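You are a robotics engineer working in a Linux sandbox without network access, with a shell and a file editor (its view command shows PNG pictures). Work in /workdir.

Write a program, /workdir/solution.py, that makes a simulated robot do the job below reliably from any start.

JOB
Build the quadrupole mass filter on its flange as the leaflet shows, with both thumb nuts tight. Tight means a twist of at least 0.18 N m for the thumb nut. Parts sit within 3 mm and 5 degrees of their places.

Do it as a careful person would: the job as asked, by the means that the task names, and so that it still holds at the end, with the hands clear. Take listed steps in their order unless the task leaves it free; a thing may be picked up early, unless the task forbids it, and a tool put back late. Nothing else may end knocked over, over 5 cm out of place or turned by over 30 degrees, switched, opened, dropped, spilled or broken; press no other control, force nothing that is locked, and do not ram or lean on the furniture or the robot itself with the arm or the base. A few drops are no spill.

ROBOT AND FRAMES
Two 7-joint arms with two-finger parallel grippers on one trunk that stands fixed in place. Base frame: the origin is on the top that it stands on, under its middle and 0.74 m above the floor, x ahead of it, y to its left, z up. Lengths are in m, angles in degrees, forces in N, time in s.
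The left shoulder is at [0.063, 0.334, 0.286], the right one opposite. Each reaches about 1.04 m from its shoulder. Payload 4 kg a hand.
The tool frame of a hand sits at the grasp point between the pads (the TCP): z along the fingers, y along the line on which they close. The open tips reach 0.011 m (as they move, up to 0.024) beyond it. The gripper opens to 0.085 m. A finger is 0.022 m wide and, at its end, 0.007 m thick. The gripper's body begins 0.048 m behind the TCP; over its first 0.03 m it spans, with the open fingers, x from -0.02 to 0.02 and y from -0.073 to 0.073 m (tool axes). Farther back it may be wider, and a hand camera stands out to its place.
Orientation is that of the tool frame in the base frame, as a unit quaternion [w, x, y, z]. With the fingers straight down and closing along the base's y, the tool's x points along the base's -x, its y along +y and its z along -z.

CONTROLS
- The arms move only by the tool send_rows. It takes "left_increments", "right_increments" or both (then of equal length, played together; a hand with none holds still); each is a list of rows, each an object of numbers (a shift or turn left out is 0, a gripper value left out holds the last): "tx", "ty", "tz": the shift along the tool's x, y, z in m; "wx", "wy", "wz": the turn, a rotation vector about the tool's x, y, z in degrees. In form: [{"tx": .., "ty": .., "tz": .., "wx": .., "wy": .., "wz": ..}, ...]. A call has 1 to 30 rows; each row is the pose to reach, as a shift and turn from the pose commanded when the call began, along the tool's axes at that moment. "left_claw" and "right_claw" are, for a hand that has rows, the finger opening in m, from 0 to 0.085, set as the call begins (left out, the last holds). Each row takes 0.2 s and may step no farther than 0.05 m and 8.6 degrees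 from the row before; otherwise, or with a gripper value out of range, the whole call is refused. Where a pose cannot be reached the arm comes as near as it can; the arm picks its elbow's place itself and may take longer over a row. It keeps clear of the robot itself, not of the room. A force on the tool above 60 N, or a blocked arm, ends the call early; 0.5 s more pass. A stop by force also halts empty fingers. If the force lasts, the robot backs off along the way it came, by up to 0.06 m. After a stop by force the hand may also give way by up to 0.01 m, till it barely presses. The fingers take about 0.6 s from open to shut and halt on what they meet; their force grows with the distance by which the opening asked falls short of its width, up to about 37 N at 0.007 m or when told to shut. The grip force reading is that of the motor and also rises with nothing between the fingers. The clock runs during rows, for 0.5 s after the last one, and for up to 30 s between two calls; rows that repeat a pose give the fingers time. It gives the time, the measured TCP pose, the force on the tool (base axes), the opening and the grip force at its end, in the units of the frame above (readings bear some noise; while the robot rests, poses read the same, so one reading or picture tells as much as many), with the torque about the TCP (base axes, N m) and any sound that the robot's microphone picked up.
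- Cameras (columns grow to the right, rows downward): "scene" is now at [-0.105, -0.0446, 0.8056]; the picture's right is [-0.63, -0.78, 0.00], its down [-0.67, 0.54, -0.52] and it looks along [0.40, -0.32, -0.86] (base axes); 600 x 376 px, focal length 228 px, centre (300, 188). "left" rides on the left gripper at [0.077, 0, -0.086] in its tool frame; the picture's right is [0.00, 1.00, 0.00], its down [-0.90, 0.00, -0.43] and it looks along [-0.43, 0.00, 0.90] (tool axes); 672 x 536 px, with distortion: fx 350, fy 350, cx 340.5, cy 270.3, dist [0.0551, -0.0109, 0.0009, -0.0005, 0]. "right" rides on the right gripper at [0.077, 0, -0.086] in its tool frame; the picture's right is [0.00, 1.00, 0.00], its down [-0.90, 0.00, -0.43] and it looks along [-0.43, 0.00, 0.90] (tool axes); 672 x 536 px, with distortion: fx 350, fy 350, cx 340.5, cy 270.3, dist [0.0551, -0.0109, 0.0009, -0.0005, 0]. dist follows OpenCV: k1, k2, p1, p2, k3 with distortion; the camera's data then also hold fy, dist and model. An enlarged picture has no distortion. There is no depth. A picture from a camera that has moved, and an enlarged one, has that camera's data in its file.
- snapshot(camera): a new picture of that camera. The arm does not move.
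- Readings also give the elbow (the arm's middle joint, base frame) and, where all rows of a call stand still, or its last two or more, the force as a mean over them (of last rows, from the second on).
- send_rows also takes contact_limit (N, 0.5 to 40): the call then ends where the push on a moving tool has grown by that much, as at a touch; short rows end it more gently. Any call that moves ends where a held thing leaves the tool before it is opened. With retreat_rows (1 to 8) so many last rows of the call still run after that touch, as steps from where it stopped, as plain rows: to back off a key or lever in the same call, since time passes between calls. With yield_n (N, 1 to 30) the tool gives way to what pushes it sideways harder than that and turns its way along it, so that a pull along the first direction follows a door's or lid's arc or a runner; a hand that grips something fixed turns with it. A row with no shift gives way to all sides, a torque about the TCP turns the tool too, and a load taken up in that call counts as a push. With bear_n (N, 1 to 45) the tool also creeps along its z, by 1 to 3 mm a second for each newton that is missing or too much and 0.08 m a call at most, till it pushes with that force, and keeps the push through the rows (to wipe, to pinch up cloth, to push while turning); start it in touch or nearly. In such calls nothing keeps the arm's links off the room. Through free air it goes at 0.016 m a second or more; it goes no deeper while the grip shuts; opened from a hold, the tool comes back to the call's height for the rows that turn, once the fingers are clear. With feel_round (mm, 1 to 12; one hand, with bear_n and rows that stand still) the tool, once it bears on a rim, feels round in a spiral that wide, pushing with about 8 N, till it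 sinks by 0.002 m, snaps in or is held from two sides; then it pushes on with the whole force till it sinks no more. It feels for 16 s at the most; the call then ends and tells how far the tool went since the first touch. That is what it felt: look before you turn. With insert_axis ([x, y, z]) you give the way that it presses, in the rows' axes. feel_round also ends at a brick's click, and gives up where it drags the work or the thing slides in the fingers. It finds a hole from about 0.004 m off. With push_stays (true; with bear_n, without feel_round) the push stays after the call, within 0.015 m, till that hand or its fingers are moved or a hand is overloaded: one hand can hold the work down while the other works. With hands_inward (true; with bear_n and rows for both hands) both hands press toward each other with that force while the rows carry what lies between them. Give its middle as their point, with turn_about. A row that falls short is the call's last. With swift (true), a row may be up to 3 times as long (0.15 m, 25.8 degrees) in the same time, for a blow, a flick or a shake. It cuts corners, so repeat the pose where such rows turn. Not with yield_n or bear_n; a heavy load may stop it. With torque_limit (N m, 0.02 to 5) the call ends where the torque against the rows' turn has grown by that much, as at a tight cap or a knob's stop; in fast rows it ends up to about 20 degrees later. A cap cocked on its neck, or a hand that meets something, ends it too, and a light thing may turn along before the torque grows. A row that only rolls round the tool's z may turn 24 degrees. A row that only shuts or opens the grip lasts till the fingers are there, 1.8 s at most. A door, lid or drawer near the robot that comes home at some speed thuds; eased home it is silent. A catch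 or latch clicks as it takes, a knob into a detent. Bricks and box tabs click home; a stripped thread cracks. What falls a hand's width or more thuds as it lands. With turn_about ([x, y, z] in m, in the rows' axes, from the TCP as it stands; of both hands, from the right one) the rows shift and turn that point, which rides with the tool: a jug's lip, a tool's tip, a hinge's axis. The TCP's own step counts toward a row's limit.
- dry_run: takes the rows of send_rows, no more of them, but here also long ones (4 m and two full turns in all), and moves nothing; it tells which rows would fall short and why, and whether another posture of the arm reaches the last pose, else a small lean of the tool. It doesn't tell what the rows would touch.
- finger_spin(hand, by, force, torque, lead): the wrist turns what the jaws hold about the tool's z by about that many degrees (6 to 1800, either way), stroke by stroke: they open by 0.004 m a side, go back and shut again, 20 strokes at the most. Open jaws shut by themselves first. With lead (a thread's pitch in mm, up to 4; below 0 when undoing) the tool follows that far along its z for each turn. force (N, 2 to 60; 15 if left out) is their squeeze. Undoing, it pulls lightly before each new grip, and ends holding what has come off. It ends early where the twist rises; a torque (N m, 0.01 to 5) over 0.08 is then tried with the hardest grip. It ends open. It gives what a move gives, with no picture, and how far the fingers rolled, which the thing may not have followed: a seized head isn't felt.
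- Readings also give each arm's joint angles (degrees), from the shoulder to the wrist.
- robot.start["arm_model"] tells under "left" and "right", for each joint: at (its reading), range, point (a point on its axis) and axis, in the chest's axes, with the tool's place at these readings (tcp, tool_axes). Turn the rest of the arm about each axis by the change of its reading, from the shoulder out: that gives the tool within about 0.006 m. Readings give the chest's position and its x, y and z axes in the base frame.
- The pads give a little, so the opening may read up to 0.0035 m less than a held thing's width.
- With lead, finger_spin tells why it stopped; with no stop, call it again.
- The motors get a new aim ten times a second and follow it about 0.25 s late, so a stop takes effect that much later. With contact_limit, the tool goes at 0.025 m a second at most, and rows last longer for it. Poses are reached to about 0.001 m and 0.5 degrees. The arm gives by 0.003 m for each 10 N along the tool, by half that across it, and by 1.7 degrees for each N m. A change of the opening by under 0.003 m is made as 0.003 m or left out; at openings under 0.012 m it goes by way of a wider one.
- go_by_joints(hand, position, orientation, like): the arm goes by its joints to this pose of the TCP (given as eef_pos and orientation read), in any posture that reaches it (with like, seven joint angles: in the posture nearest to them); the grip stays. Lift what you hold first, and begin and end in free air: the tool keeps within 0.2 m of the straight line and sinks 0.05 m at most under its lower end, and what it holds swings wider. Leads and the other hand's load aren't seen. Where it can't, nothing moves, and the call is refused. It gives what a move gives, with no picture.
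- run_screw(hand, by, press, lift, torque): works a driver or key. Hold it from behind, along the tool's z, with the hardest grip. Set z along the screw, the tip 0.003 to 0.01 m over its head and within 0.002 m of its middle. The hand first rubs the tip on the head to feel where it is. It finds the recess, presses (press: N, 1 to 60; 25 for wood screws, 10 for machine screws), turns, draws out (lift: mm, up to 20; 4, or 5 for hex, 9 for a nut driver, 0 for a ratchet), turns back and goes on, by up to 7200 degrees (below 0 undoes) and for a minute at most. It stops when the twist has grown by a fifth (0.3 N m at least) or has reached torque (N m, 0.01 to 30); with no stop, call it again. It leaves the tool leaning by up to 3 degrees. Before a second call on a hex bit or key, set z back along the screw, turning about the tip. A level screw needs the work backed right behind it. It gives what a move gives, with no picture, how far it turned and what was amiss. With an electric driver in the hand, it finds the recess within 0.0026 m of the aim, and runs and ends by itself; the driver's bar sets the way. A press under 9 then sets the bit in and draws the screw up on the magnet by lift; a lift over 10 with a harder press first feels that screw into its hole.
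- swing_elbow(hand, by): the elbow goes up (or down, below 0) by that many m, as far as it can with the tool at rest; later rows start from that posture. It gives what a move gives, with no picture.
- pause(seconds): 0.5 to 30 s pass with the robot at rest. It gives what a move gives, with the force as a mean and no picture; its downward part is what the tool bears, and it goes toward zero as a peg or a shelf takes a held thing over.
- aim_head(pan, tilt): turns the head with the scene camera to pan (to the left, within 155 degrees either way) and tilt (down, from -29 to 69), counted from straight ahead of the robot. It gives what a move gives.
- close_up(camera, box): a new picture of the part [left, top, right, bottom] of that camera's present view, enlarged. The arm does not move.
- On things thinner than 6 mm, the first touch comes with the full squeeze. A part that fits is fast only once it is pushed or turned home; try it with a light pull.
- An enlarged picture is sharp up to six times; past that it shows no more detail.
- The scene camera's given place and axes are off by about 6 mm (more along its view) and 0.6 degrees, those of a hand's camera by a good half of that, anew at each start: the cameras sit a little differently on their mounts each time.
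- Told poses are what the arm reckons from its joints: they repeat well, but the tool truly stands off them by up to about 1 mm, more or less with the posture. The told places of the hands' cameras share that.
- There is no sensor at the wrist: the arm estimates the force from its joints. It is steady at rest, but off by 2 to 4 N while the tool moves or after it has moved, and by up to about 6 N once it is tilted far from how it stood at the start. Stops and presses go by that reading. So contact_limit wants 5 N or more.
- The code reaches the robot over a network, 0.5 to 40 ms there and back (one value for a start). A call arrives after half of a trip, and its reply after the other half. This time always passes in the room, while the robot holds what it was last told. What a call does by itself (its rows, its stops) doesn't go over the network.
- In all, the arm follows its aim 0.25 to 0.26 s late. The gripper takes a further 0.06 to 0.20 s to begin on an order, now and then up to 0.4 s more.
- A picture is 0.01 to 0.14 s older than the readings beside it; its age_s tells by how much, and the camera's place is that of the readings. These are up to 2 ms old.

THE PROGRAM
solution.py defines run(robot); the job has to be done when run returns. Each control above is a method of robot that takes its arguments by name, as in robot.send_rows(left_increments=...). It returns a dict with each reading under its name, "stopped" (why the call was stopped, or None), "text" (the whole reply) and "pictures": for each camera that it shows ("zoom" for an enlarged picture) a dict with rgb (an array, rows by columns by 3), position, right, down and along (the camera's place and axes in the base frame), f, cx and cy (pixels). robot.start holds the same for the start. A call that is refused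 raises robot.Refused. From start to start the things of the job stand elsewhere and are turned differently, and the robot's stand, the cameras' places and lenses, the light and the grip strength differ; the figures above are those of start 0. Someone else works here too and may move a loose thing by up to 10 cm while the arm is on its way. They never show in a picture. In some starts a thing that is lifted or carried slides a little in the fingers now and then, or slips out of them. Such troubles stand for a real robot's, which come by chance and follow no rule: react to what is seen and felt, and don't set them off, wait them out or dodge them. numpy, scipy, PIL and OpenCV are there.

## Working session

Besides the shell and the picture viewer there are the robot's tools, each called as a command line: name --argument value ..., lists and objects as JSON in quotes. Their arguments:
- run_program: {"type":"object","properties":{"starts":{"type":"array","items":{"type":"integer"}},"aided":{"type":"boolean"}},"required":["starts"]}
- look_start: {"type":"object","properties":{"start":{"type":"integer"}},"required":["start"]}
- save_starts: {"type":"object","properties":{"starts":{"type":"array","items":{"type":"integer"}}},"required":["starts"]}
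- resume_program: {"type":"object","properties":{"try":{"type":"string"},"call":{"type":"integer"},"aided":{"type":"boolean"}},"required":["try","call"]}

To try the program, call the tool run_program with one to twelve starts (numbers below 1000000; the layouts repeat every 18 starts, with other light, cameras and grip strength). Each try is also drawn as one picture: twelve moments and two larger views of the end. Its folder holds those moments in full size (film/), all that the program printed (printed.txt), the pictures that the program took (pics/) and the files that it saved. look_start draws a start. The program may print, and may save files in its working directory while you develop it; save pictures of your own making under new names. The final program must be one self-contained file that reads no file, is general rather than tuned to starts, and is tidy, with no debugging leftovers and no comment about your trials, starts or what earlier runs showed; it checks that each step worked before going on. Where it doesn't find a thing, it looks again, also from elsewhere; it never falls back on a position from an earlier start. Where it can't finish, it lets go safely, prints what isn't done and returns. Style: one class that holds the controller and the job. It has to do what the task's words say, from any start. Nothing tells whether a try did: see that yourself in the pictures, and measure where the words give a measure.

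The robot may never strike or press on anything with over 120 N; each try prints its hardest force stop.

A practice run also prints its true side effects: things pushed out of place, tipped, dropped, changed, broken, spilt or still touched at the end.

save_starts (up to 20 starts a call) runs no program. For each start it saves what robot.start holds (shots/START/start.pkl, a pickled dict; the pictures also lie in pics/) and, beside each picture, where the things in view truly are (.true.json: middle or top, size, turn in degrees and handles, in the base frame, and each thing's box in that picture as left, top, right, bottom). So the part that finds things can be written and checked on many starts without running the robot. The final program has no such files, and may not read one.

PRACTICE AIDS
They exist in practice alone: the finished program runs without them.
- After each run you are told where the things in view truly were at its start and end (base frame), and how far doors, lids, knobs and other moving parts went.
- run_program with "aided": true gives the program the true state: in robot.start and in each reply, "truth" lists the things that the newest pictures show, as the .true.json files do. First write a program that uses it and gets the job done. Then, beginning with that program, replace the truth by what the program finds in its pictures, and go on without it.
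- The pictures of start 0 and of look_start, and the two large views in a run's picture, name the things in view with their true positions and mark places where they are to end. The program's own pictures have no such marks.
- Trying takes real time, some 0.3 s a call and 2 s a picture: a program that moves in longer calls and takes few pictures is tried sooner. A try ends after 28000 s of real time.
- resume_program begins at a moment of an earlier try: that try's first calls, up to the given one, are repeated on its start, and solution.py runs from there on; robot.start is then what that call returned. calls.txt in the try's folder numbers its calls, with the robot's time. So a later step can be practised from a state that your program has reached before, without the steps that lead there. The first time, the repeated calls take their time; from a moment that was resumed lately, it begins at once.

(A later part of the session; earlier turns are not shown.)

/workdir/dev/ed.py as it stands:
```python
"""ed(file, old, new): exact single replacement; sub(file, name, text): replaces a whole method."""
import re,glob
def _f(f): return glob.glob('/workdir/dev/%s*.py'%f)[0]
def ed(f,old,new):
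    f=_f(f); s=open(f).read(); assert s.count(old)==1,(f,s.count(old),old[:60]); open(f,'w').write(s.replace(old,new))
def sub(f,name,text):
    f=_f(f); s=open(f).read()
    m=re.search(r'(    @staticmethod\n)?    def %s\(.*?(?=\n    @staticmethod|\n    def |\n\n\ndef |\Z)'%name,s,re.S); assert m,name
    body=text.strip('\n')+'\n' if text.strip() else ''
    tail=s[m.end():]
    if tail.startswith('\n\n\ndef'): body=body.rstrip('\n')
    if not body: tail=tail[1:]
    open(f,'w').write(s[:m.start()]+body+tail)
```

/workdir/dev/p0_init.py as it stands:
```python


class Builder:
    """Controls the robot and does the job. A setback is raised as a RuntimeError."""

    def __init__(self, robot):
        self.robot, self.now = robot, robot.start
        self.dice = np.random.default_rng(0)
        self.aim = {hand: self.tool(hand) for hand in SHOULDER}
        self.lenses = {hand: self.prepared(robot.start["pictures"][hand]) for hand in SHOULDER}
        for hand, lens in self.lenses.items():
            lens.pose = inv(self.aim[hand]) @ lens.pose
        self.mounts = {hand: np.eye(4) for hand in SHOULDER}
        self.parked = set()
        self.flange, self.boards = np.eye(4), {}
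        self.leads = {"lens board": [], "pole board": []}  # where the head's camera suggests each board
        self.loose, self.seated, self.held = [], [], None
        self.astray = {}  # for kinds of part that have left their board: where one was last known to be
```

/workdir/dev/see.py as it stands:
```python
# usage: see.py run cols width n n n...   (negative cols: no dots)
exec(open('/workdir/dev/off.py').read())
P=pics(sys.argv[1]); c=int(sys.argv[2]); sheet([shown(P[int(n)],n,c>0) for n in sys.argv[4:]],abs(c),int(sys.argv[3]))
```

run_program --starts '[0,1,5,6,13,16]' --aided true

```text
start 0: the program ran to its end; ended at 1003 s after 523 calls; force stops 0; side effects: none; picture: runs/020_start0/film.png
truly, at the start (base frame, m): entrance lens middle [0.038, -0.2, 0.018], turned -4.0 degrees; white pole collar middle [0.159, -0.225, 0.024], turned -173.0 degrees; pink pole collar middle [0.163, -0.133, 0.022], turned -4.0 degrees; exit lens middle [0.043, -0.124, 0.02], turned -4.0 degrees; pole rod middle [0.601, -0.121, 0.058], turned -12.0 degrees; pole rod middle [0.644, -0.13, 0.058], turned -12.0 degrees; pole rod middle [0.687, -0.139, 0.058], turned -12.0 degrees; pole rod middle [0.73, -0.149, 0.058], turned -12.0 degrees; long sleeve middle [0.589, -0.176, 0.04], turned -12.0 degrees; short spacer middle [0.651, -0.18, 0.016], turned 15.0 degrees; long sleeve middle [0.718, -0.203, 0.04], turned -12.0 degrees; short spacer middle [0.62, -0.224, 0.016], turned -159.0 degrees; thumb nut middle [0.584, -0.21, 0.016], turned 80.0 degrees; thumb nut middle [0.674, -0.229, 0.016], turned -6.0 degrees; quadrupole leaflet middle [0.637, 0.151, 0.133], turned -13.0 degrees; pole board middle [0.654, -0.19, 0.019], turned -12.0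 degrees
truly, at the end (base frame, m): entrance lens middle [0.381, -0.19, 0.025], turned -1.0 degrees; white pole collar middle [0.38, -0.19, 0.035], turned 179.0 degrees; pink pole collar middle [0.38, -0.19, 0.113], turned -1.0 degrees; exit lens middle [0.381, -0.19, 0.137], turned -1.0 degrees; pole rod middle [0.389, -0.182, 0.081], turned -36.0 degrees; pole rod middle [0.372, -0.182, 0.081], turned -1.0 degrees; pole rod middle [0.388, -0.198, 0.081], turned -9.0 degrees; pole rod middle [0.372, -0.198, 0.081], turned -39.0 degrees; long sleeve middle [0.346, -0.19, 0.075], turned -9.0 degrees; short spacer middle [0.414, -0.19, 0.126], turned -19.0 degrees; long sleeve middle [0.414, -0.19, 0.075], turned -25.0 degrees; short spacer middle [0.346, -0.19, 0.126], turned -144.0 degrees; thumb nut middle [0.346, -0.19, 0.144], turned -14.0 degrees; thumb nut middle [0.414, -0.191, 0.144], turned -69.0 degrees; blue lab t-shirt middle [0.267, 0.042, 0.044], its own corners (two of the hem, then the upper outer ends) [[0.276, -0.052, 0.004], [0.248, 0.052, 0.002], [0.396, -0.038, 0.012], [0.208, -0.027, 0.001]], the middle of its top edge [0.3, 0.153, 0.004], 12% lying open; quadrupole leaflet middle [0.637, 0.151, 0.133], turned -13.0 degrees
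The mass filter is built, and both thumb nuts are tight.

start 1: the program ran to its end; ended at 1073 s after 602 calls; force stops 0; side effects: none; picture: runs/020_start1/film.png
truly, at the start (base frame, m): entrance lens middle [0.155, -0.205, 0.018], turned -14.0 degrees; white pole collar middle [0.239, -0.246, 0.024], turned 13.0 degrees; pink pole collar middle [0.29, -0.161, 0.022], turned -14.0 degrees; exit lens middle [0.174, -0.132, 0.02], turned -14.0 degrees; pole rod middle [0.672, -0.136, 0.058], turned 1.0 degrees; pole rod middle [0.716, -0.136, 0.058], turned 1.0 degrees; pole rod middle [0.76, -0.135, 0.058], turned 1.0 degrees; pole rod middle [0.804, -0.135, 0.058], turned 1.0 degrees; long sleeve middle [0.672, -0.192, 0.04], turned 1.0 degrees; long sleeve middle [0.804, -0.191, 0.04], turned 1.0 degrees; short spacer middle [0.815, -0.235, 0.016], turned -69.0 degrees; thumb nut middle [0.698, -0.244, 0.016], turned 1.0 degrees; thumb nut middle [0.78, -0.243, 0.016], turned 1.0 degrees; blue lab t-shirt middle [0.367, 0.042, 0.044], its own corners (two of the hem, then the upper outer ends) [[0.376, -0.052, 0.004], [0.348, 0.052, 0.002], [0.496, -0.038, 0.012], [0.308, -0.027, 0.001]], the middle of its top edge [0.4, 0.153, 0.004], 12% lying open; quadrupole leaflet middle [0.803, 0.1, 0.133], turned 20.0 degrees; quadrupole flange middle [0.48, -0.19, 0.077], turned 0.0 degrees
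truly, at the end (base frame, m): entrance lens middle [0.48, -0.19, 0.025], turned 0.0 degrees; white pole collar middle [0.48, -0.19, 0.035], turned 0.0 degrees; pink pole collar middle [0.48, -0.19, 0.113], turned 0.0 degrees; exit lens middle [0.48, -0.19, 0.137], turned 0.0 degrees; pole rod middle [0.472, -0.182, 0.081], turned 3.0 degrees; pole rod middle [0.488, -0.198, 0.081], turned -41.0 degrees; pole rod middle [0.488, -0.182, 0.081], turned -22.0 degrees; pole rod middle [0.472, -0.198, 0.081], turned 65.0 degrees; long sleeve middle [0.446, -0.19, 0.075], turned -24.0 degrees; long sleeve middle [0.514, -0.19, 0.075], turned -16.0 degrees; short spacer middle [0.446, -0.19, 0.126], turned -68.0 degrees; thumb nut middle [0.446, -0.19, 0.144], turned -37.0 degrees; thumb nut middle [0.514, -0.19, 0.144], turned -33.0 degrees; blue lab t-shirt middle [0.367, 0.042, 0.044], its own corners (two of the hem, then the upper outer ends) [[0.376, -0.052, 0.004], [0.348, 0.052, 0.002], [0.496, -0.038, 0.012], [0.308, -0.027, 0.001]], the middle of its top edge [0.4, 0.153, 0.004], 12% lying open
Setback: the fingers did not shut on the spacer.
Setback: there is no way to take the spacer.
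Setback: there is no way to take the spacer.
Setback: there is no way to take the spacer.
The mass filter is built, and both thumb nuts are tight.

start 5: the program ran to its end; ended at 1096 s after 590 calls; force stops 0; side effects: none; picture: runs/020_start5/film.png
truly, at the start (base frame, m): entrance lens middle [0.034, -0.205, 0.018], turned -8.0 degrees; white pole collar middle [0.161, -0.252, 0.022], turned 60.0 degrees; pink pole collar middle [0.175, -0.143, 0.022], turned -7.0 degrees; exit lens middle [0.044, -0.13, 0.02], turned -8.0 degrees; pole rod middle [0.577, -0.141, 0.058], turned 7.0 degrees; pole rod middle [0.621, -0.136, 0.058], turned 7.0 degrees; pole rod middle [0.665, -0.131, 0.058], turned 7.0 degrees; pole rod middle [0.708, -0.125, 0.058], turned 7.0 degrees; long sleeve middle [0.584, -0.197, 0.04], turned 7.0 degrees; short spacer middle [0.628, -0.192, 0.016], turned 7.0 degrees; long sleeve middle [0.715, -0.181, 0.04], turned 7.0 degrees; short spacer middle [0.6, -0.167, 0.016], turned -142.0 degrees; thumb nut middle [0.606, -0.251, 0.016], turned -178.0 degrees; thumb nut middle [0.672, -0.228, 0.016], turned 108.0 degrees; blue lab t-shirt middle [0.267, 0.042, 0.044], its own corners (two of the hem, then the upper outer ends) [[0.276, -0.052, 0.004], [0.248, 0.052, 0.002], [0.396, -0.039, 0.012], [0.208, -0.027, 0.001]], the middle of its top edge [0.3, 0.152, 0.004], 12% lying open; quadrupole flange middle [0.38, -0.19, 0.077], turned 0.0 degrees
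truly, at the end (base frame, m): entrance lens middle [0.38, -0.19, 0.025], turned 0.0 degrees; white pole collar middle [0.38, -0.19, 0.035], turned 180.0 degrees; pink pole collar middle [0.38, -0.19, 0.113], turned 0.0 degrees; exit lens middle [0.38, -0.19, 0.137], turned 0.0 degrees; pole rod middle [0.388, -0.198, 0.081], turned 12.0 degrees; pole rod middle [0.388, -0.182, 0.081], turned -27.0 degrees; pole rod middle [0.372, -0.182, 0.081], turned 19.0 degrees; pole rod middle [0.372, -0.198, 0.081], turned -11.0 degrees; long sleeve middle [0.346, -0.19, 0.075], turned -23.0 degrees; short spacer middle [0.346, -0.19, 0.126], turned -22.0 degrees; long sleeve middle [0.414, -0.19, 0.075], turned -22.0 degrees; short spacer middle [0.414, -0.19, 0.126], turned 145.0 degrees; thumb nut middle [0.346, -0.19, 0.144], turned 166.0 degrees; thumb nut middle [0.414, -0.19, 0.144], turned 80.0 degrees; blue lab t-shirt middle [0.267, 0.042, 0.044], its own corners (two of the hem, then the upper outer ends) [[0.276, -0.052, 0.004], [0.248, 0.052, 0.002], [0.396, -0.039, 0.012], [0.208, -0.027, 0.001]], the middle of its top edge [0.3, 0.152, 0.004], 12% lying open
Setback: the entrance lens slipped out of the fingers.
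Setback: the entrance lens slipped out of the fingers.
Setback: the white collar slipped out of the fingers.
Setback: the rod slipped out of the fingers.
The mass filter is built, and both thumb nuts are tight.

start 6: the program ran to its end; ended at 1056 s after 580 calls; force stops 0; side effects: none; picture: runs/020_start6/film.png
truly, at the start (base frame, m): entrance lens middle [0.157, -0.245, 0.018], turned 4.0 degrees; white pole collar middle [0.277, -0.237, 0.024], turned 4.0 degrees; pink pole collar middle [0.249, -0.147, 0.022], turned -107.0 degrees; exit lens middle [0.152, -0.169, 0.02], turned 4.0 degrees; pole rod middle [0.677, -0.197, 0.058], turned 35.0 degrees; pole rod middle [0.713, -0.172, 0.058], turned 35.0 degrees; pole rod middle [0.749, -0.147, 0.058], turned 35.0 degrees; pole rod middle [0.785, -0.121, 0.058], turned 35.0 degrees; long sleeve middle [0.709, -0.243, 0.04], turned 35.0 degrees; short spacer middle [0.717, -0.203, 0.016], turned 32.0 degrees; long sleeve middle [0.817, -0.167, 0.04], turned 35.0 degrees; short spacer middle [0.754, -0.178, 0.016], turned -81.0 degrees; thumb nut middle [0.76, -0.253, 0.016], turned -143.0 degrees; thumb nut middle [0.793, -0.211, 0.016], turned 119.0 degrees; blue lab t-shirt middle [0.367, 0.042, 0.044], its own corners (two of the hem, then the upper outer ends) [[0.376, -0.052, 0.004], [0.348, 0.052, 0.002], [0.496, -0.038, 0.012], [0.308, -0.027, 0.001]], the middle of its top edge [0.4, 0.153, 0.004], 12% lying open; quadrupole leaflet middle [0.763, 0.096, 0.133], turned 9.0 degrees
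truly, at the end (base frame, m): entrance lens middle [0.48, -0.19, 0.025], turned -1.0 degrees; white pole collar middle [0.48, -0.19, 0.035], turned 0.0 degrees; pink pole collar middle [0.48, -0.19, 0.113], turned 180.0 degrees; exit lens middle [0.48, -0.19, 0.137], turned 180.0 degrees; pole rod middle [0.472, -0.182, 0.081], turned 24.0 degrees; pole rod middle [0.488, -0.198, 0.081], turned -12.0 degrees; pole rod middle [0.472, -0.198, 0.081], turned 91.0 degrees; long sleeve middle [0.446, -0.19, 0.075], turned 64.0 degrees; short spacer middle [0.446, -0.19, 0.126], turned -72.0 degrees; long sleeve middle [0.514, -0.19, 0.075], turned 6.0 degrees; short spacer middle [0.513, -0.19, 0.126], turned -7.0 degrees; thumb nut middle [0.446, -0.19, 0.144], turned 154.0 degrees; thumb nut middle [0.514, -0.19, 0.144], turned 112.0 degrees; blue lab t-shirt middle [0.367, 0.042, 0.044], its own corners (two of the hem, then the upper outer ends) [[0.376, -0.052, 0.004], [0.348, 0.052, 0.002], [0.496, -0.038, 0.012], [0.308, -0.027, 0.001]], the middle of its top edge [0.4, 0.153, 0.004], 12% lying open
The mass filter is built, and both thumb nuts are tight.

start 13: the program ran to its end; ended at 936 s after 526 calls; force stops 0; side effects: none; picture: runs/020_start13/film.png
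truly, at the start (base frame, m): entrance lens middle [0.049, -0.235, 0.018], turned 0.0 degrees; white pole collar middle [0.177, -0.256, 0.022], turned 54.0 degrees; pink pole collar middle [0.169, -0.159, 0.022], turned 0.0 degrees; exit lens middle [0.049, -0.159, 0.02], turned 0.0 degrees; pole rod middle [0.581, -0.128, 0.058], turned 3.0 degrees; pole rod middle [0.625, -0.126, 0.058], turned 3.0 degrees; pole rod middle [0.669, -0.123, 0.058], turned 3.0 degrees; pole rod middle [0.713, -0.12, 0.058], turned 3.0 degrees; long sleeve middle [0.584, -0.184, 0.04], turned 3.0 degrees; short spacer middle [0.659, -0.184, 0.016], turned 70.0 degrees; long sleeve middle [0.716, -0.176, 0.04], turned 3.0 degrees; short spacer middle [0.656, -0.227, 0.016], turned 45.0 degrees; thumb nut middle [0.613, -0.234, 0.016], turned 3.0 degrees; thumb nut middle [0.694, -0.23, 0.016], turned 3.0 degrees; blue lab t-shirt middle [0.267, 0.042, 0.044], its own corners (two of the hem, then the upper outer ends) [[0.276, -0.052, 0.004], [0.248, 0.052, 0.002], [0.396, -0.038, 0.012], [0.208, -0.027, 0.001]], the middle of its top edge [0.3, 0.153, 0.004], 12% lying open; quadrupole flange middle [0.38, -0.19, 0.077], turned 0.0 degrees
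truly, at the end (base frame, m): entrance lens middle [0.38, -0.19, 0.026], turned 0.0 degrees; white pole collar middle [0.38, -0.19, 0.035], turned -180.0 degrees; pink pole collar middle [0.381, -0.19, 0.113], turned 0.0 degrees; exit lens middle [0.381, -0.191, 0.138], turned -180.0 degrees; pole rod middle [0.388, -0.182, 0.081], turned -11.0 degrees; pole rod middle [0.388, -0.198, 0.081], turned -6.0 degrees; pole rod middle [0.372, -0.182, 0.081], turned 1.0 degrees; pole rod middle [0.372, -0.198, 0.081], turned -11.0 degrees; long sleeve middle [0.346, -0.19, 0.075], turned -9.0 degrees; short spacer middle [0.414, -0.19, 0.127], turned 54.0 degrees; long sleeve middle [0.414, -0.19, 0.075], turned -24.0 degrees; short spacer middle [0.346, -0.19, 0.127], turned 57.0 degrees; thumb nut middle [0.346, -0.19, 0.145], turned 23.0 degrees; thumb nut middle [0.414, -0.19, 0.145], turned 22.0 degrees; blue lab t-shirt middle [0.267, 0.042, 0.044], its own corners (two of the hem, then the upper outer ends) [[0.276, -0.052, 0.004], [0.248, 0.052, 0.002], [0.396, -0.038, 0.012], [0.208, -0.027, 0.001]], the middle of its top edge [0.3, 0.153, 0.004], 12% lying open
The mass filter is built, and both thumb nuts are tight.

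start 16: the program ran to its end; ended at 1112 s after 607 calls; force stops 0; side effects: none; picture: runs/020_start16/film.png
truly, at the start (base frame, m): entrance lens middle [0.045, -0.209, 0.018], turned 4.0 degrees; white pole collar middle [0.165, -0.2, 0.024], turned 4.0 degrees; pink pole collar middle [0.159, -0.125, 0.022], turned 4.0 degrees; exit lens middle [0.039, -0.134, 0.02], turned 4.0 degrees; pole rod middle [0.584, -0.137, 0.058], turned 1.0 degrees; pole rod middle [0.628, -0.137, 0.058], turned 1.0 degrees; pole rod middle [0.672, -0.136, 0.058], turned 1.0 degrees; pole rod middle [0.716, -0.135, 0.058], turned 1.0 degrees; long sleeve middle [0.585, -0.193, 0.04], turned 1.0 degrees; short spacer middle [0.655, -0.251, 0.016], turned 149.0 degrees; long sleeve middle [0.717, -0.191, 0.04], turned 1.0 degrees; short spacer middle [0.691, -0.221, 0.016], turned -64.0 degrees; thumb nut middle [0.629, -0.193, 0.016], turned 13.0 degrees; thumb nut middle [0.606, -0.248, 0.016], turned -35.0 degrees; quadrupole leaflet middle [0.665, 0.054, 0.133], turned -15.0 degrees; pole board middle [0.651, -0.192, 0.019], turned 1.0 degrees
truly, at the end (base frame, m): entrance lens middle [0.381, -0.19, 0.025], turned 180.0 degrees; white pole collar middle [0.38, -0.19, 0.035], turned 0.0 degrees; pink pole collar middle [0.38, -0.19, 0.113], turned 0.0 degrees; exit lens middle [0.381, -0.19, 0.137], turned 180.0 degrees; pole rod middle [0.388, -0.182, 0.081], turned -12.0 degrees; pole rod middle [0.388, -0.198, 0.081], turned -10.0 degrees; pole rod middle [0.372, -0.182, 0.081], turned -3.0 degrees; pole rod middle [0.372, -0.198, 0.081], turned -9.0 degrees; long sleeve middle [0.346, -0.19, 0.075], turned -11.0 degrees; short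 spacer middle [0.414, -0.19, 0.126], turned 151.0 degrees; long sleeve middle [0.414, -0.19, 0.075], turned -26.0 degrees; short spacer middle [0.346, -0.19, 0.126], turned -95.0 degrees; thumb nut middle [0.414, -0.19, 0.144], turned -102.0 degrees; thumb nut middle [0.346, -0.19, 0.144], turned -81.0 degrees; blue lab t-shirt middle [0.267, 0.042, 0.044], its own corners (two of the hem, then the upper outer ends) [[0.276, -0.052, 0.004], [0.248, 0.052, 0.002], [0.396, -0.039, 0.012], [0.208, -0.027, 0.001]], the middle of its top edge [0.3, 0.152, 0.004], 12% lying open
Setback: the rod slipped out of the fingers.
Setback: the rod slipped out of the fingers.
The mass filter is built, and both thumb nuts are tight.
```

```bash
cd /workdir
rm -rf runs/*/pics; for s in 5 16 1; do echo == $s; grep -n -B3 -A7 -e RAISE runs/020_start$s/dev.txt | grep -v -e measure_fl | cut -c1-215 | head -52; done
```

```text
== 5
5-  68.4 #48 approach left entrance lens [  34.2 -204.9   15.5] y172.2 t0.4 lean 0 hold [ 0.   0.  -1.5] open 52 pic11 sup 0.83 ERR [ 0.2  0.1 -1. ] tt0 (0.5s)
6-  73.0 #51 take w 40.0 (0.0s)
7-  75.2 #54 SOUND ['heard: thud']
8:  77.3 #54 RAISE in play RuntimeError('the entrance lens slipped out of the fingers')
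12-  93.4 #67 inspect entrance lens None pic17 sup 0.06 0.08 0.09 0.10 0.09 0.09  (9.1s)
13-  99.4 #70 survey pic18 at [ 321.5 -115.6   30. ] boards ['l']: pink [ 175 -142   16] t0 m1.17; entr [ 289 -127   10] t7 m0.95 (2.5s)
14- 108.8 #76 approach left entrance lens [ 287.9 -128.1   -0.6] y11.1 t0.3 lean 0 hold [0.  0.  0.7] open 52 pic20 sup 0.83 ERR [-0.1 -0.1 -1.1] tt0 (1.4s)
15- 113.4 #79 take w 40.0 (0.0s)
--
20- 126.0 #91 play MISS left stopped in row 8 (left hand): the force on the too off [-0.   0.1  5. ] F [1.4, 0.3, -0.3] J [70.9, 49.7, 28.7, 61.2, -22.3, 74.1, -44.8] (0.0s)
21- 130.7 #94 check_grip pic24 sup 0.71 0.71 in flange [  0.3   0.4 128.9] y-179.9 t0.3 ERR [-0.   0.8 -0.4] tt0 (0.2s)
22- 130.7 #95 SOUND ['heard: thud']
23: 131.8 #95 RAISE in play RuntimeError('the entrance lens slipped out of the fingers')
25- 137.3 #100 inspect entrance lens [-0.5 -0.1 23.7] y-0.1 t0.5 pic26 sup 0.80 ERR [ 0.4  0.9 -0.3] tt0 (0.4s)
26- 137.3 #100 install DONE entrance lens (17.5s)
27- 140.1 #103 survey pic27 at [  99.  -174.9   30. ] boards ['l']: whit [ 164 -249   14] t17 m1.20; exit [  45 -129   17] t2 m1.09; pink [ 175 -142   15] t2 m1.04 (2.1s)
28- 144.5 #106 approach left white collar [ 163.9 -249.7   14.6] y59.8 t16.8 lean 24 hold [33.  0.  5.] open 52 pic28 sup 0.95 ERR [1.  1.1 0.3] tt17 (0.4s)
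29- 149.2 #109 take w 40.0 (0.0s)
30: 151.2 #110 RAISE in play RuntimeError('the white collar slipped out of the fingers')
34- 166.2 #123 inspect white collar None pic34 sup 0.10 0.12 0.11 0.08 0.09 0.11  (10.9s)
35- 173.5 #126 survey pic35 at [ 163.6 -250.3   30. ] boards ['l']: whit [ 169 -241   16] t17 m1.17; pink [ 175 -142   16] t0 m1.12 (2.5s)
36- 178.3 #129 approach left white collar [ 169.7 -241.7   16.3] y60.9 t16.7 lean 12 hold [12.  0.  5.] open 52 pic36 sup 0.96 ERR [ 0.5  0.5 -0. ] tt17 (0.7s)
37- 183.0 #132 take w 40.0 (0.0s)
--
99- 387.7 #288 survey pic76 at [ 650.4 -188.1   30. ] boards ['l', 'p']: nut [ 606 -249   10] t1 m0.86; spac [ 627 -191    8] t0 m0.85; nut [ 672 -226   10] t0 m0.79; spac [ 599 -165    8] t0 m0.75; rod [ 620 -133  
100- 391.4 #291 approach right rod [ 620.6 -136.4    7.5] y0.0 t0.1 lean 0 hold [ 0.  0. 91.] open 24 pic77 sup 0.83 ERR [-0.3 -0.3 -0.5] tt0 (0.6s)
101- 395.4 #294 take w 11.8 (0.0s)
102: 397.0 #295 RAISE in play RuntimeError('the rod slipped out of the fingers')
106- 408.9 #308 inspect rod None pic83 sup 0.06 0.11 0.05 0.09 0.07 0.07  (5.0s)
107- 413.6 #311 survey pic84 at [ 620.8 -136.2   30. ] boards ['l', 'p']: rod [ 578 -141    8] t1 m1.11; rod [ 622 -134    7] t1 m1.00; nut [ 672 -226   10] t0 m0.87; nut [ 605 -249   10] t0 m0.86; spac [ 599 -166  
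108- 419.5 #314 approach right rod [ 577.6 -141.1    7.1] y0.0 t0.4 lean 0 hold [ 0.  0. 91.] open 24 pic85 sup 0.86 ERR [ 0.2 -0.2 -0.9] tt0 (0.6s)
109- 423.6 #317 take w 11.8 (0.0s)
== 16
89- 347.6 #259 survey pic65 at [ 651.1 -192.3   30. ] boards ['l', 'p']: nut [ 629 -193    8] t0 m0.89; nut [ 606 -247   10] t1 m0.87; spac [ 690 -220    8] t0 m0.85; spac [ 655 -251    8] t0 m0.80; rod [ 583 -137  
90- 351.1 #262 approach right rod [ 584.2 -137.6    7.5] y-0.0 t0.1 lean 0 hold [ 0.  0. 91.] open 24 pic66 sup 0.91 ERR [ 0.1 -0.6 -0.5] tt0 (0.5s)
91- 355.3 #265 take w 12.1 (0.0s)
92: 356.9 #266 RAISE in play RuntimeError('the rod slipped out of the fingers')
96- 368.2 #279 inspect rod None pic72 sup 0.12 0.04 0.07 0.05 0.07 0.09  (5.2s)
97- 373.0 #282 survey pic73 at [ 584.8 -136.8   30. ] boards ['l', 'p']: rod [ 584 -137    7] t0 m1.10; nut [ 628 -192   10] t0 m0.89; nut [ 605 -247   10] t0 m0.88 (2.7s)
98- 378.5 #285 approach right rod [ 584.3 -137.1    7.3] y-0.0 t0.2 lean 0 hold [ 0.  0. 91.] open 24 pic74 sup 0.93 ERR [ 0.1 -0.2 -0.7] tt0 (0.4s)
99- 382.6 #288 take w 11.5 (0.0s)
100: 384.0 #289 RAISE in play RuntimeError('the rod slipped out of the fingers')
104- 395.1 #302 inspect rod None pic80 sup 0.06 0.03 0.06 0.07 0.04 0.10  (4.9s)
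105- 399.8 #305 survey pic81 at [ 584.9 -136.7   30. ] boards ['l', 'p']: rod [ 583 -136    7] t0 m1.08; nut [ 628 -192    9] t0 m0.99; nut [ 605 -247    9] t0 m0.98; spac [ 654 -251    7] t0 m0.86; spac [ 690 -220 
106- 405.5 #308 approach right rod [ 583.6 -136.8    7.5] y-0.0 t0.2 lean 0 hold [ 0.  0. 91.] open 24 pic82 sup 0.90 ERR [-0.6  0.2 -0.5] tt0 (0.4s)
107- 409.7 #311 take w 11.5 (0.0s)
== 1
122- 418.6 #339 install DONE spacer (3.9s)
123- 421.6 #342 survey pic89 at [ 740.  -191.3   30. ] boards ['l', 'p']: nut [ 780 -242   10] t0 m0.90; spac [ 770 -200    8] t0 m0.90; nut [ 699 -244   10] t0 m0.81 (1.4s)
124- 426.5 #345 approach right spacer [ 770.7 -200.5    9. ] y-0.0 t0.2 lean 12 hold [0. 0. 7.] open 26 pic90 sup 0.97 ERR [ 1.7 -0.5  0.5] tt0 (1.1s)
125: 431.9 #349 RAISE in take RuntimeError('the fingers did not shut on the spacer')
126- 434.8 #353 survey pic91 at [ 739.7 -191.3   30. ] boards ['l', 'p']: spac [ 803 -172    8] t0 m0.97; nut [ 780 -241   10] t0 m0.88; nut [ 699 -243   10] t0 m0.83 (1.4s)
127: 434.8 #353 RAISE in approach RuntimeError('there is no way to take the spacer')
128- 443.2 #357 survey pic92 at [ 738.9 -190.2   30. ] boards ['l', 'p']: spac [ 803 -171    8] t0 m0.95; nut [ 780 -242   10] t0 m0.93; nut [ 699 -243    9] t0 m0.81 (1.2s)
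129: 443.2 #357 RAISE in approach RuntimeError('there is no way to take the spacer')
130- 453.0 #362 survey pic93 at [ 739.2 -189.8   30. ] boards ['l', 'p']: spac [ 803 -171    8] t0 m0.98; nut [ 780 -241   10] t0 m0.95; nut [ 699 -243   10] t0 m0.85 (1.2s)
131: 453.0 #362 RAISE in approach RuntimeError('there is no way to take the spacer')
132- 456.8 #364 in_reach NO right [ 700.7 -256.4  256.6] y124.0 t162.7 (0.0s)
133- 456.8 #365 in_reach NO right [ 700.7 -256.4  256.6] y124.0 t162.7 (0.0s)
134- 456.8 #366 in_reach NO right [ 700.7 -256.4  256.6] y124.0 t162.7 (0.0s)
135- 456.8 #367 in_reach NO right [ 655.7 -266.   241. ] y124.3 t152.0 (0.0s)
136- 456.8 #368 in_reach NO right [ 655.7 -266.   241. ] y124.3 t152.0 (0.0s)
137- 456.8 #369 in_reach NO right [ 655.7 -266.   241. ] y124.3 t152.0 (0.0s)
138- 466.1 #375 survey pic94 at [ 739.3 -189.9   30. ] boards ['l', 'p']: nut [ 779 -241    7] t1 m1.00; nut [ 697 -242    8] t1 m0.98; spac [ 801 -171    7] t0 m0.91 (1.3s)
```

```bash
cd /workdir; grep -A200 'install DONE exit' runs/020_start0/dev.txt | grep -v -e measure_fl -e survey -e check_grip| cut -c1-170 | awk '/ tq /{printf "%s ", $5; next}{print}'; tail -qn1 runs/020_*/dev.txt
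```

```text
 507.3 #395 install DONE exit lens (3.1s)
 519.8 #403 approach right nut [ 585.  -208.2   12. ] y-0.0 t0.7 lean 0 hold [0. 0. 5.] open 37 pic104 sup 0.68 ERR [1.  1.9 3.5] tt0 (0.4s)
 524.0 #406 take w 24.0 (0.0s)
 535.9 #419 enter spin -165 release 140.3 (0.7s)
 537.3 #420 let_go at 142.9 F [-2.1, -1.0, 7.4]
 542.8 #426 inspect nut [-34.5   0.4 141.7] y0.0 t0.0 pic110 sup 0.87 ERR [-0.6  0.9 -0.5] tt0 (0.2s)
 549.7 #430 spin None [0.3458, -0.1897, 0.1681] [-0.23, -0.12, 0.08]
 601.2 #431 spin None [0.3461, -0.1899, 0.1656] [-0.23, -0.12, 0.04]
 661.7 #432 spin the twist at the wrist rose to the torque asked for [0.3456, -0.1893, 0.1627] [-0.42, 0.15, 0.08]
 732.6 #433 run_down DONE nut (0.1s)
 734.8 #437 inspect nut [-34.   -0.1 136.9] y-0.0 t0.1 pic112 sup 0.83 ERR [-0.4  0.7  0.7] tt0 (0.3s)
 734.8 #437 install DONE nut (3.4s)
 741.1 #443 approach right nut [ 674.4 -227.8   11. ] y-0.0 t2.0 lean 0 hold [0. 0. 5.] open 37 pic114 sup 0.68 ERR [0.6 1.4 2.5] tt0 (0.3s)
 745.2 #446 take w 25.2 (0.0s)
 757.3 #459 enter spin -150 release 140.3 (0.7s)
 758.7 #460 let_go at 142.5 F [-2.3, 1.4, 7.6]
 764.3 #466 inspect nut [ 34.    0.2 142.3] y0.0 t0.0 pic120 sup 0.48 0.70 ERR [-0.3  0.6 -0.1] tt0 (0.4s)
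 771.1 #470 spin None [0.4138, -0.1897, 0.1686] [-0.22, -0.08, 0.11]
 820.9 #471 spin None [0.4132, -0.1891, 0.1664] [-0.22, 0.02, -0.01]
 880.6 #472 spin the twist at the wrist rose to the torque asked for [0.4137, -0.1901, 0.1648] [-0.26, -0.18, 0.13]
 950.9 #473 run_down DONE nut (0.1s)
 953.3 #477 inspect nut [ 34.2  -0.1 137.2] y-0.0 t0.0 pic122 sup 0.77 ERR [0.3 0.1 1. ] tt0 (0.3s)
 953.3 #477 install DONE nut (3.5s)
0.0  954.6 #481 inspect nut [-34.   -0.  136.9] y0.0 t0.0 pic124 sup 0.88 ERR [-0.1  0.5  0.7] tt0 (0.3s)
-0.07 0.11 0.18 0.17 0.06 0.18 0.4 0.21 0.21 0.18 0.16 0.27 0.16 0.39 0.52 0.33 0.44 0.58 0.2 0.0  978.8 #502 tighten DONE nut (0.3s)
-0.01  981.0 #506 inspect nut [ 34.2  -0.1 136.9] y-0.0 t0.0 pic126 sup 0.77 ERR [ 0.1 -0.4  0.6] tt0 (0.3s)
0.08 -0.01 -0.02 -0.03 0.22 0.21 0.29 0.33 0.09 0.15 0.25 0.45 0.0 0.07  999.1 #521 tighten DONE nut (0.3s)
0.04 0.01 1002.8 #523 END cpu 72
1002.8 #523 END cpu 72
1072.6 #602 END cpu 80
 936.1 #526 END cpu 75
1112.0 #607 END cpu 93
1096.5 #590 END cpu 113
1055.9 #580 END cpu 77
```

```bash
cd /workdir; ls; ls dev; wc -l dev/p*.py; cat dev/build.sh
```

```text
dev
pics
runs
shots
solution.py
start0
view
build.sh
cal1.py
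dump.sh
ed.py
geo1.py
he_left.npy
he_right.npy
layouts.py
lib.py
lib2.py
mont.py
mounts.pkl
o1.py
o2.py
o3.py
off.py
p0_head.py
p0_init.py
p1_vision.py
p2_motion.py
p3_look.py
p4_hand.py
p5_job.py
rect.py
see.py
t.py
tab.py
tail.py
x0.py
x1.py
  265 dev/p0_head.py
   19 dev/p0_init.py
  195 dev/p1_vision.py
  145 dev/p2_motion.py
  244 dev/p3_look.py
  214 dev/p4_hand.py
  139 dev/p5_job.py
 1221 total
#!/bin/sh
cd /workdir
cat dev/p0_head.py dev/p0_init.py dev/p1_*.py dev/p2_*.py dev/p3_*.py dev/p4_*.py dev/p5_*.py > solution.py
[ "$1" = final ] || cat dev/tail.py >> solution.py
[ -n "$2" ] && cat "$2" >> solution.py
python3 -m py_compile solution.py && wc -l solution.py; rm -rf __pycache__
```

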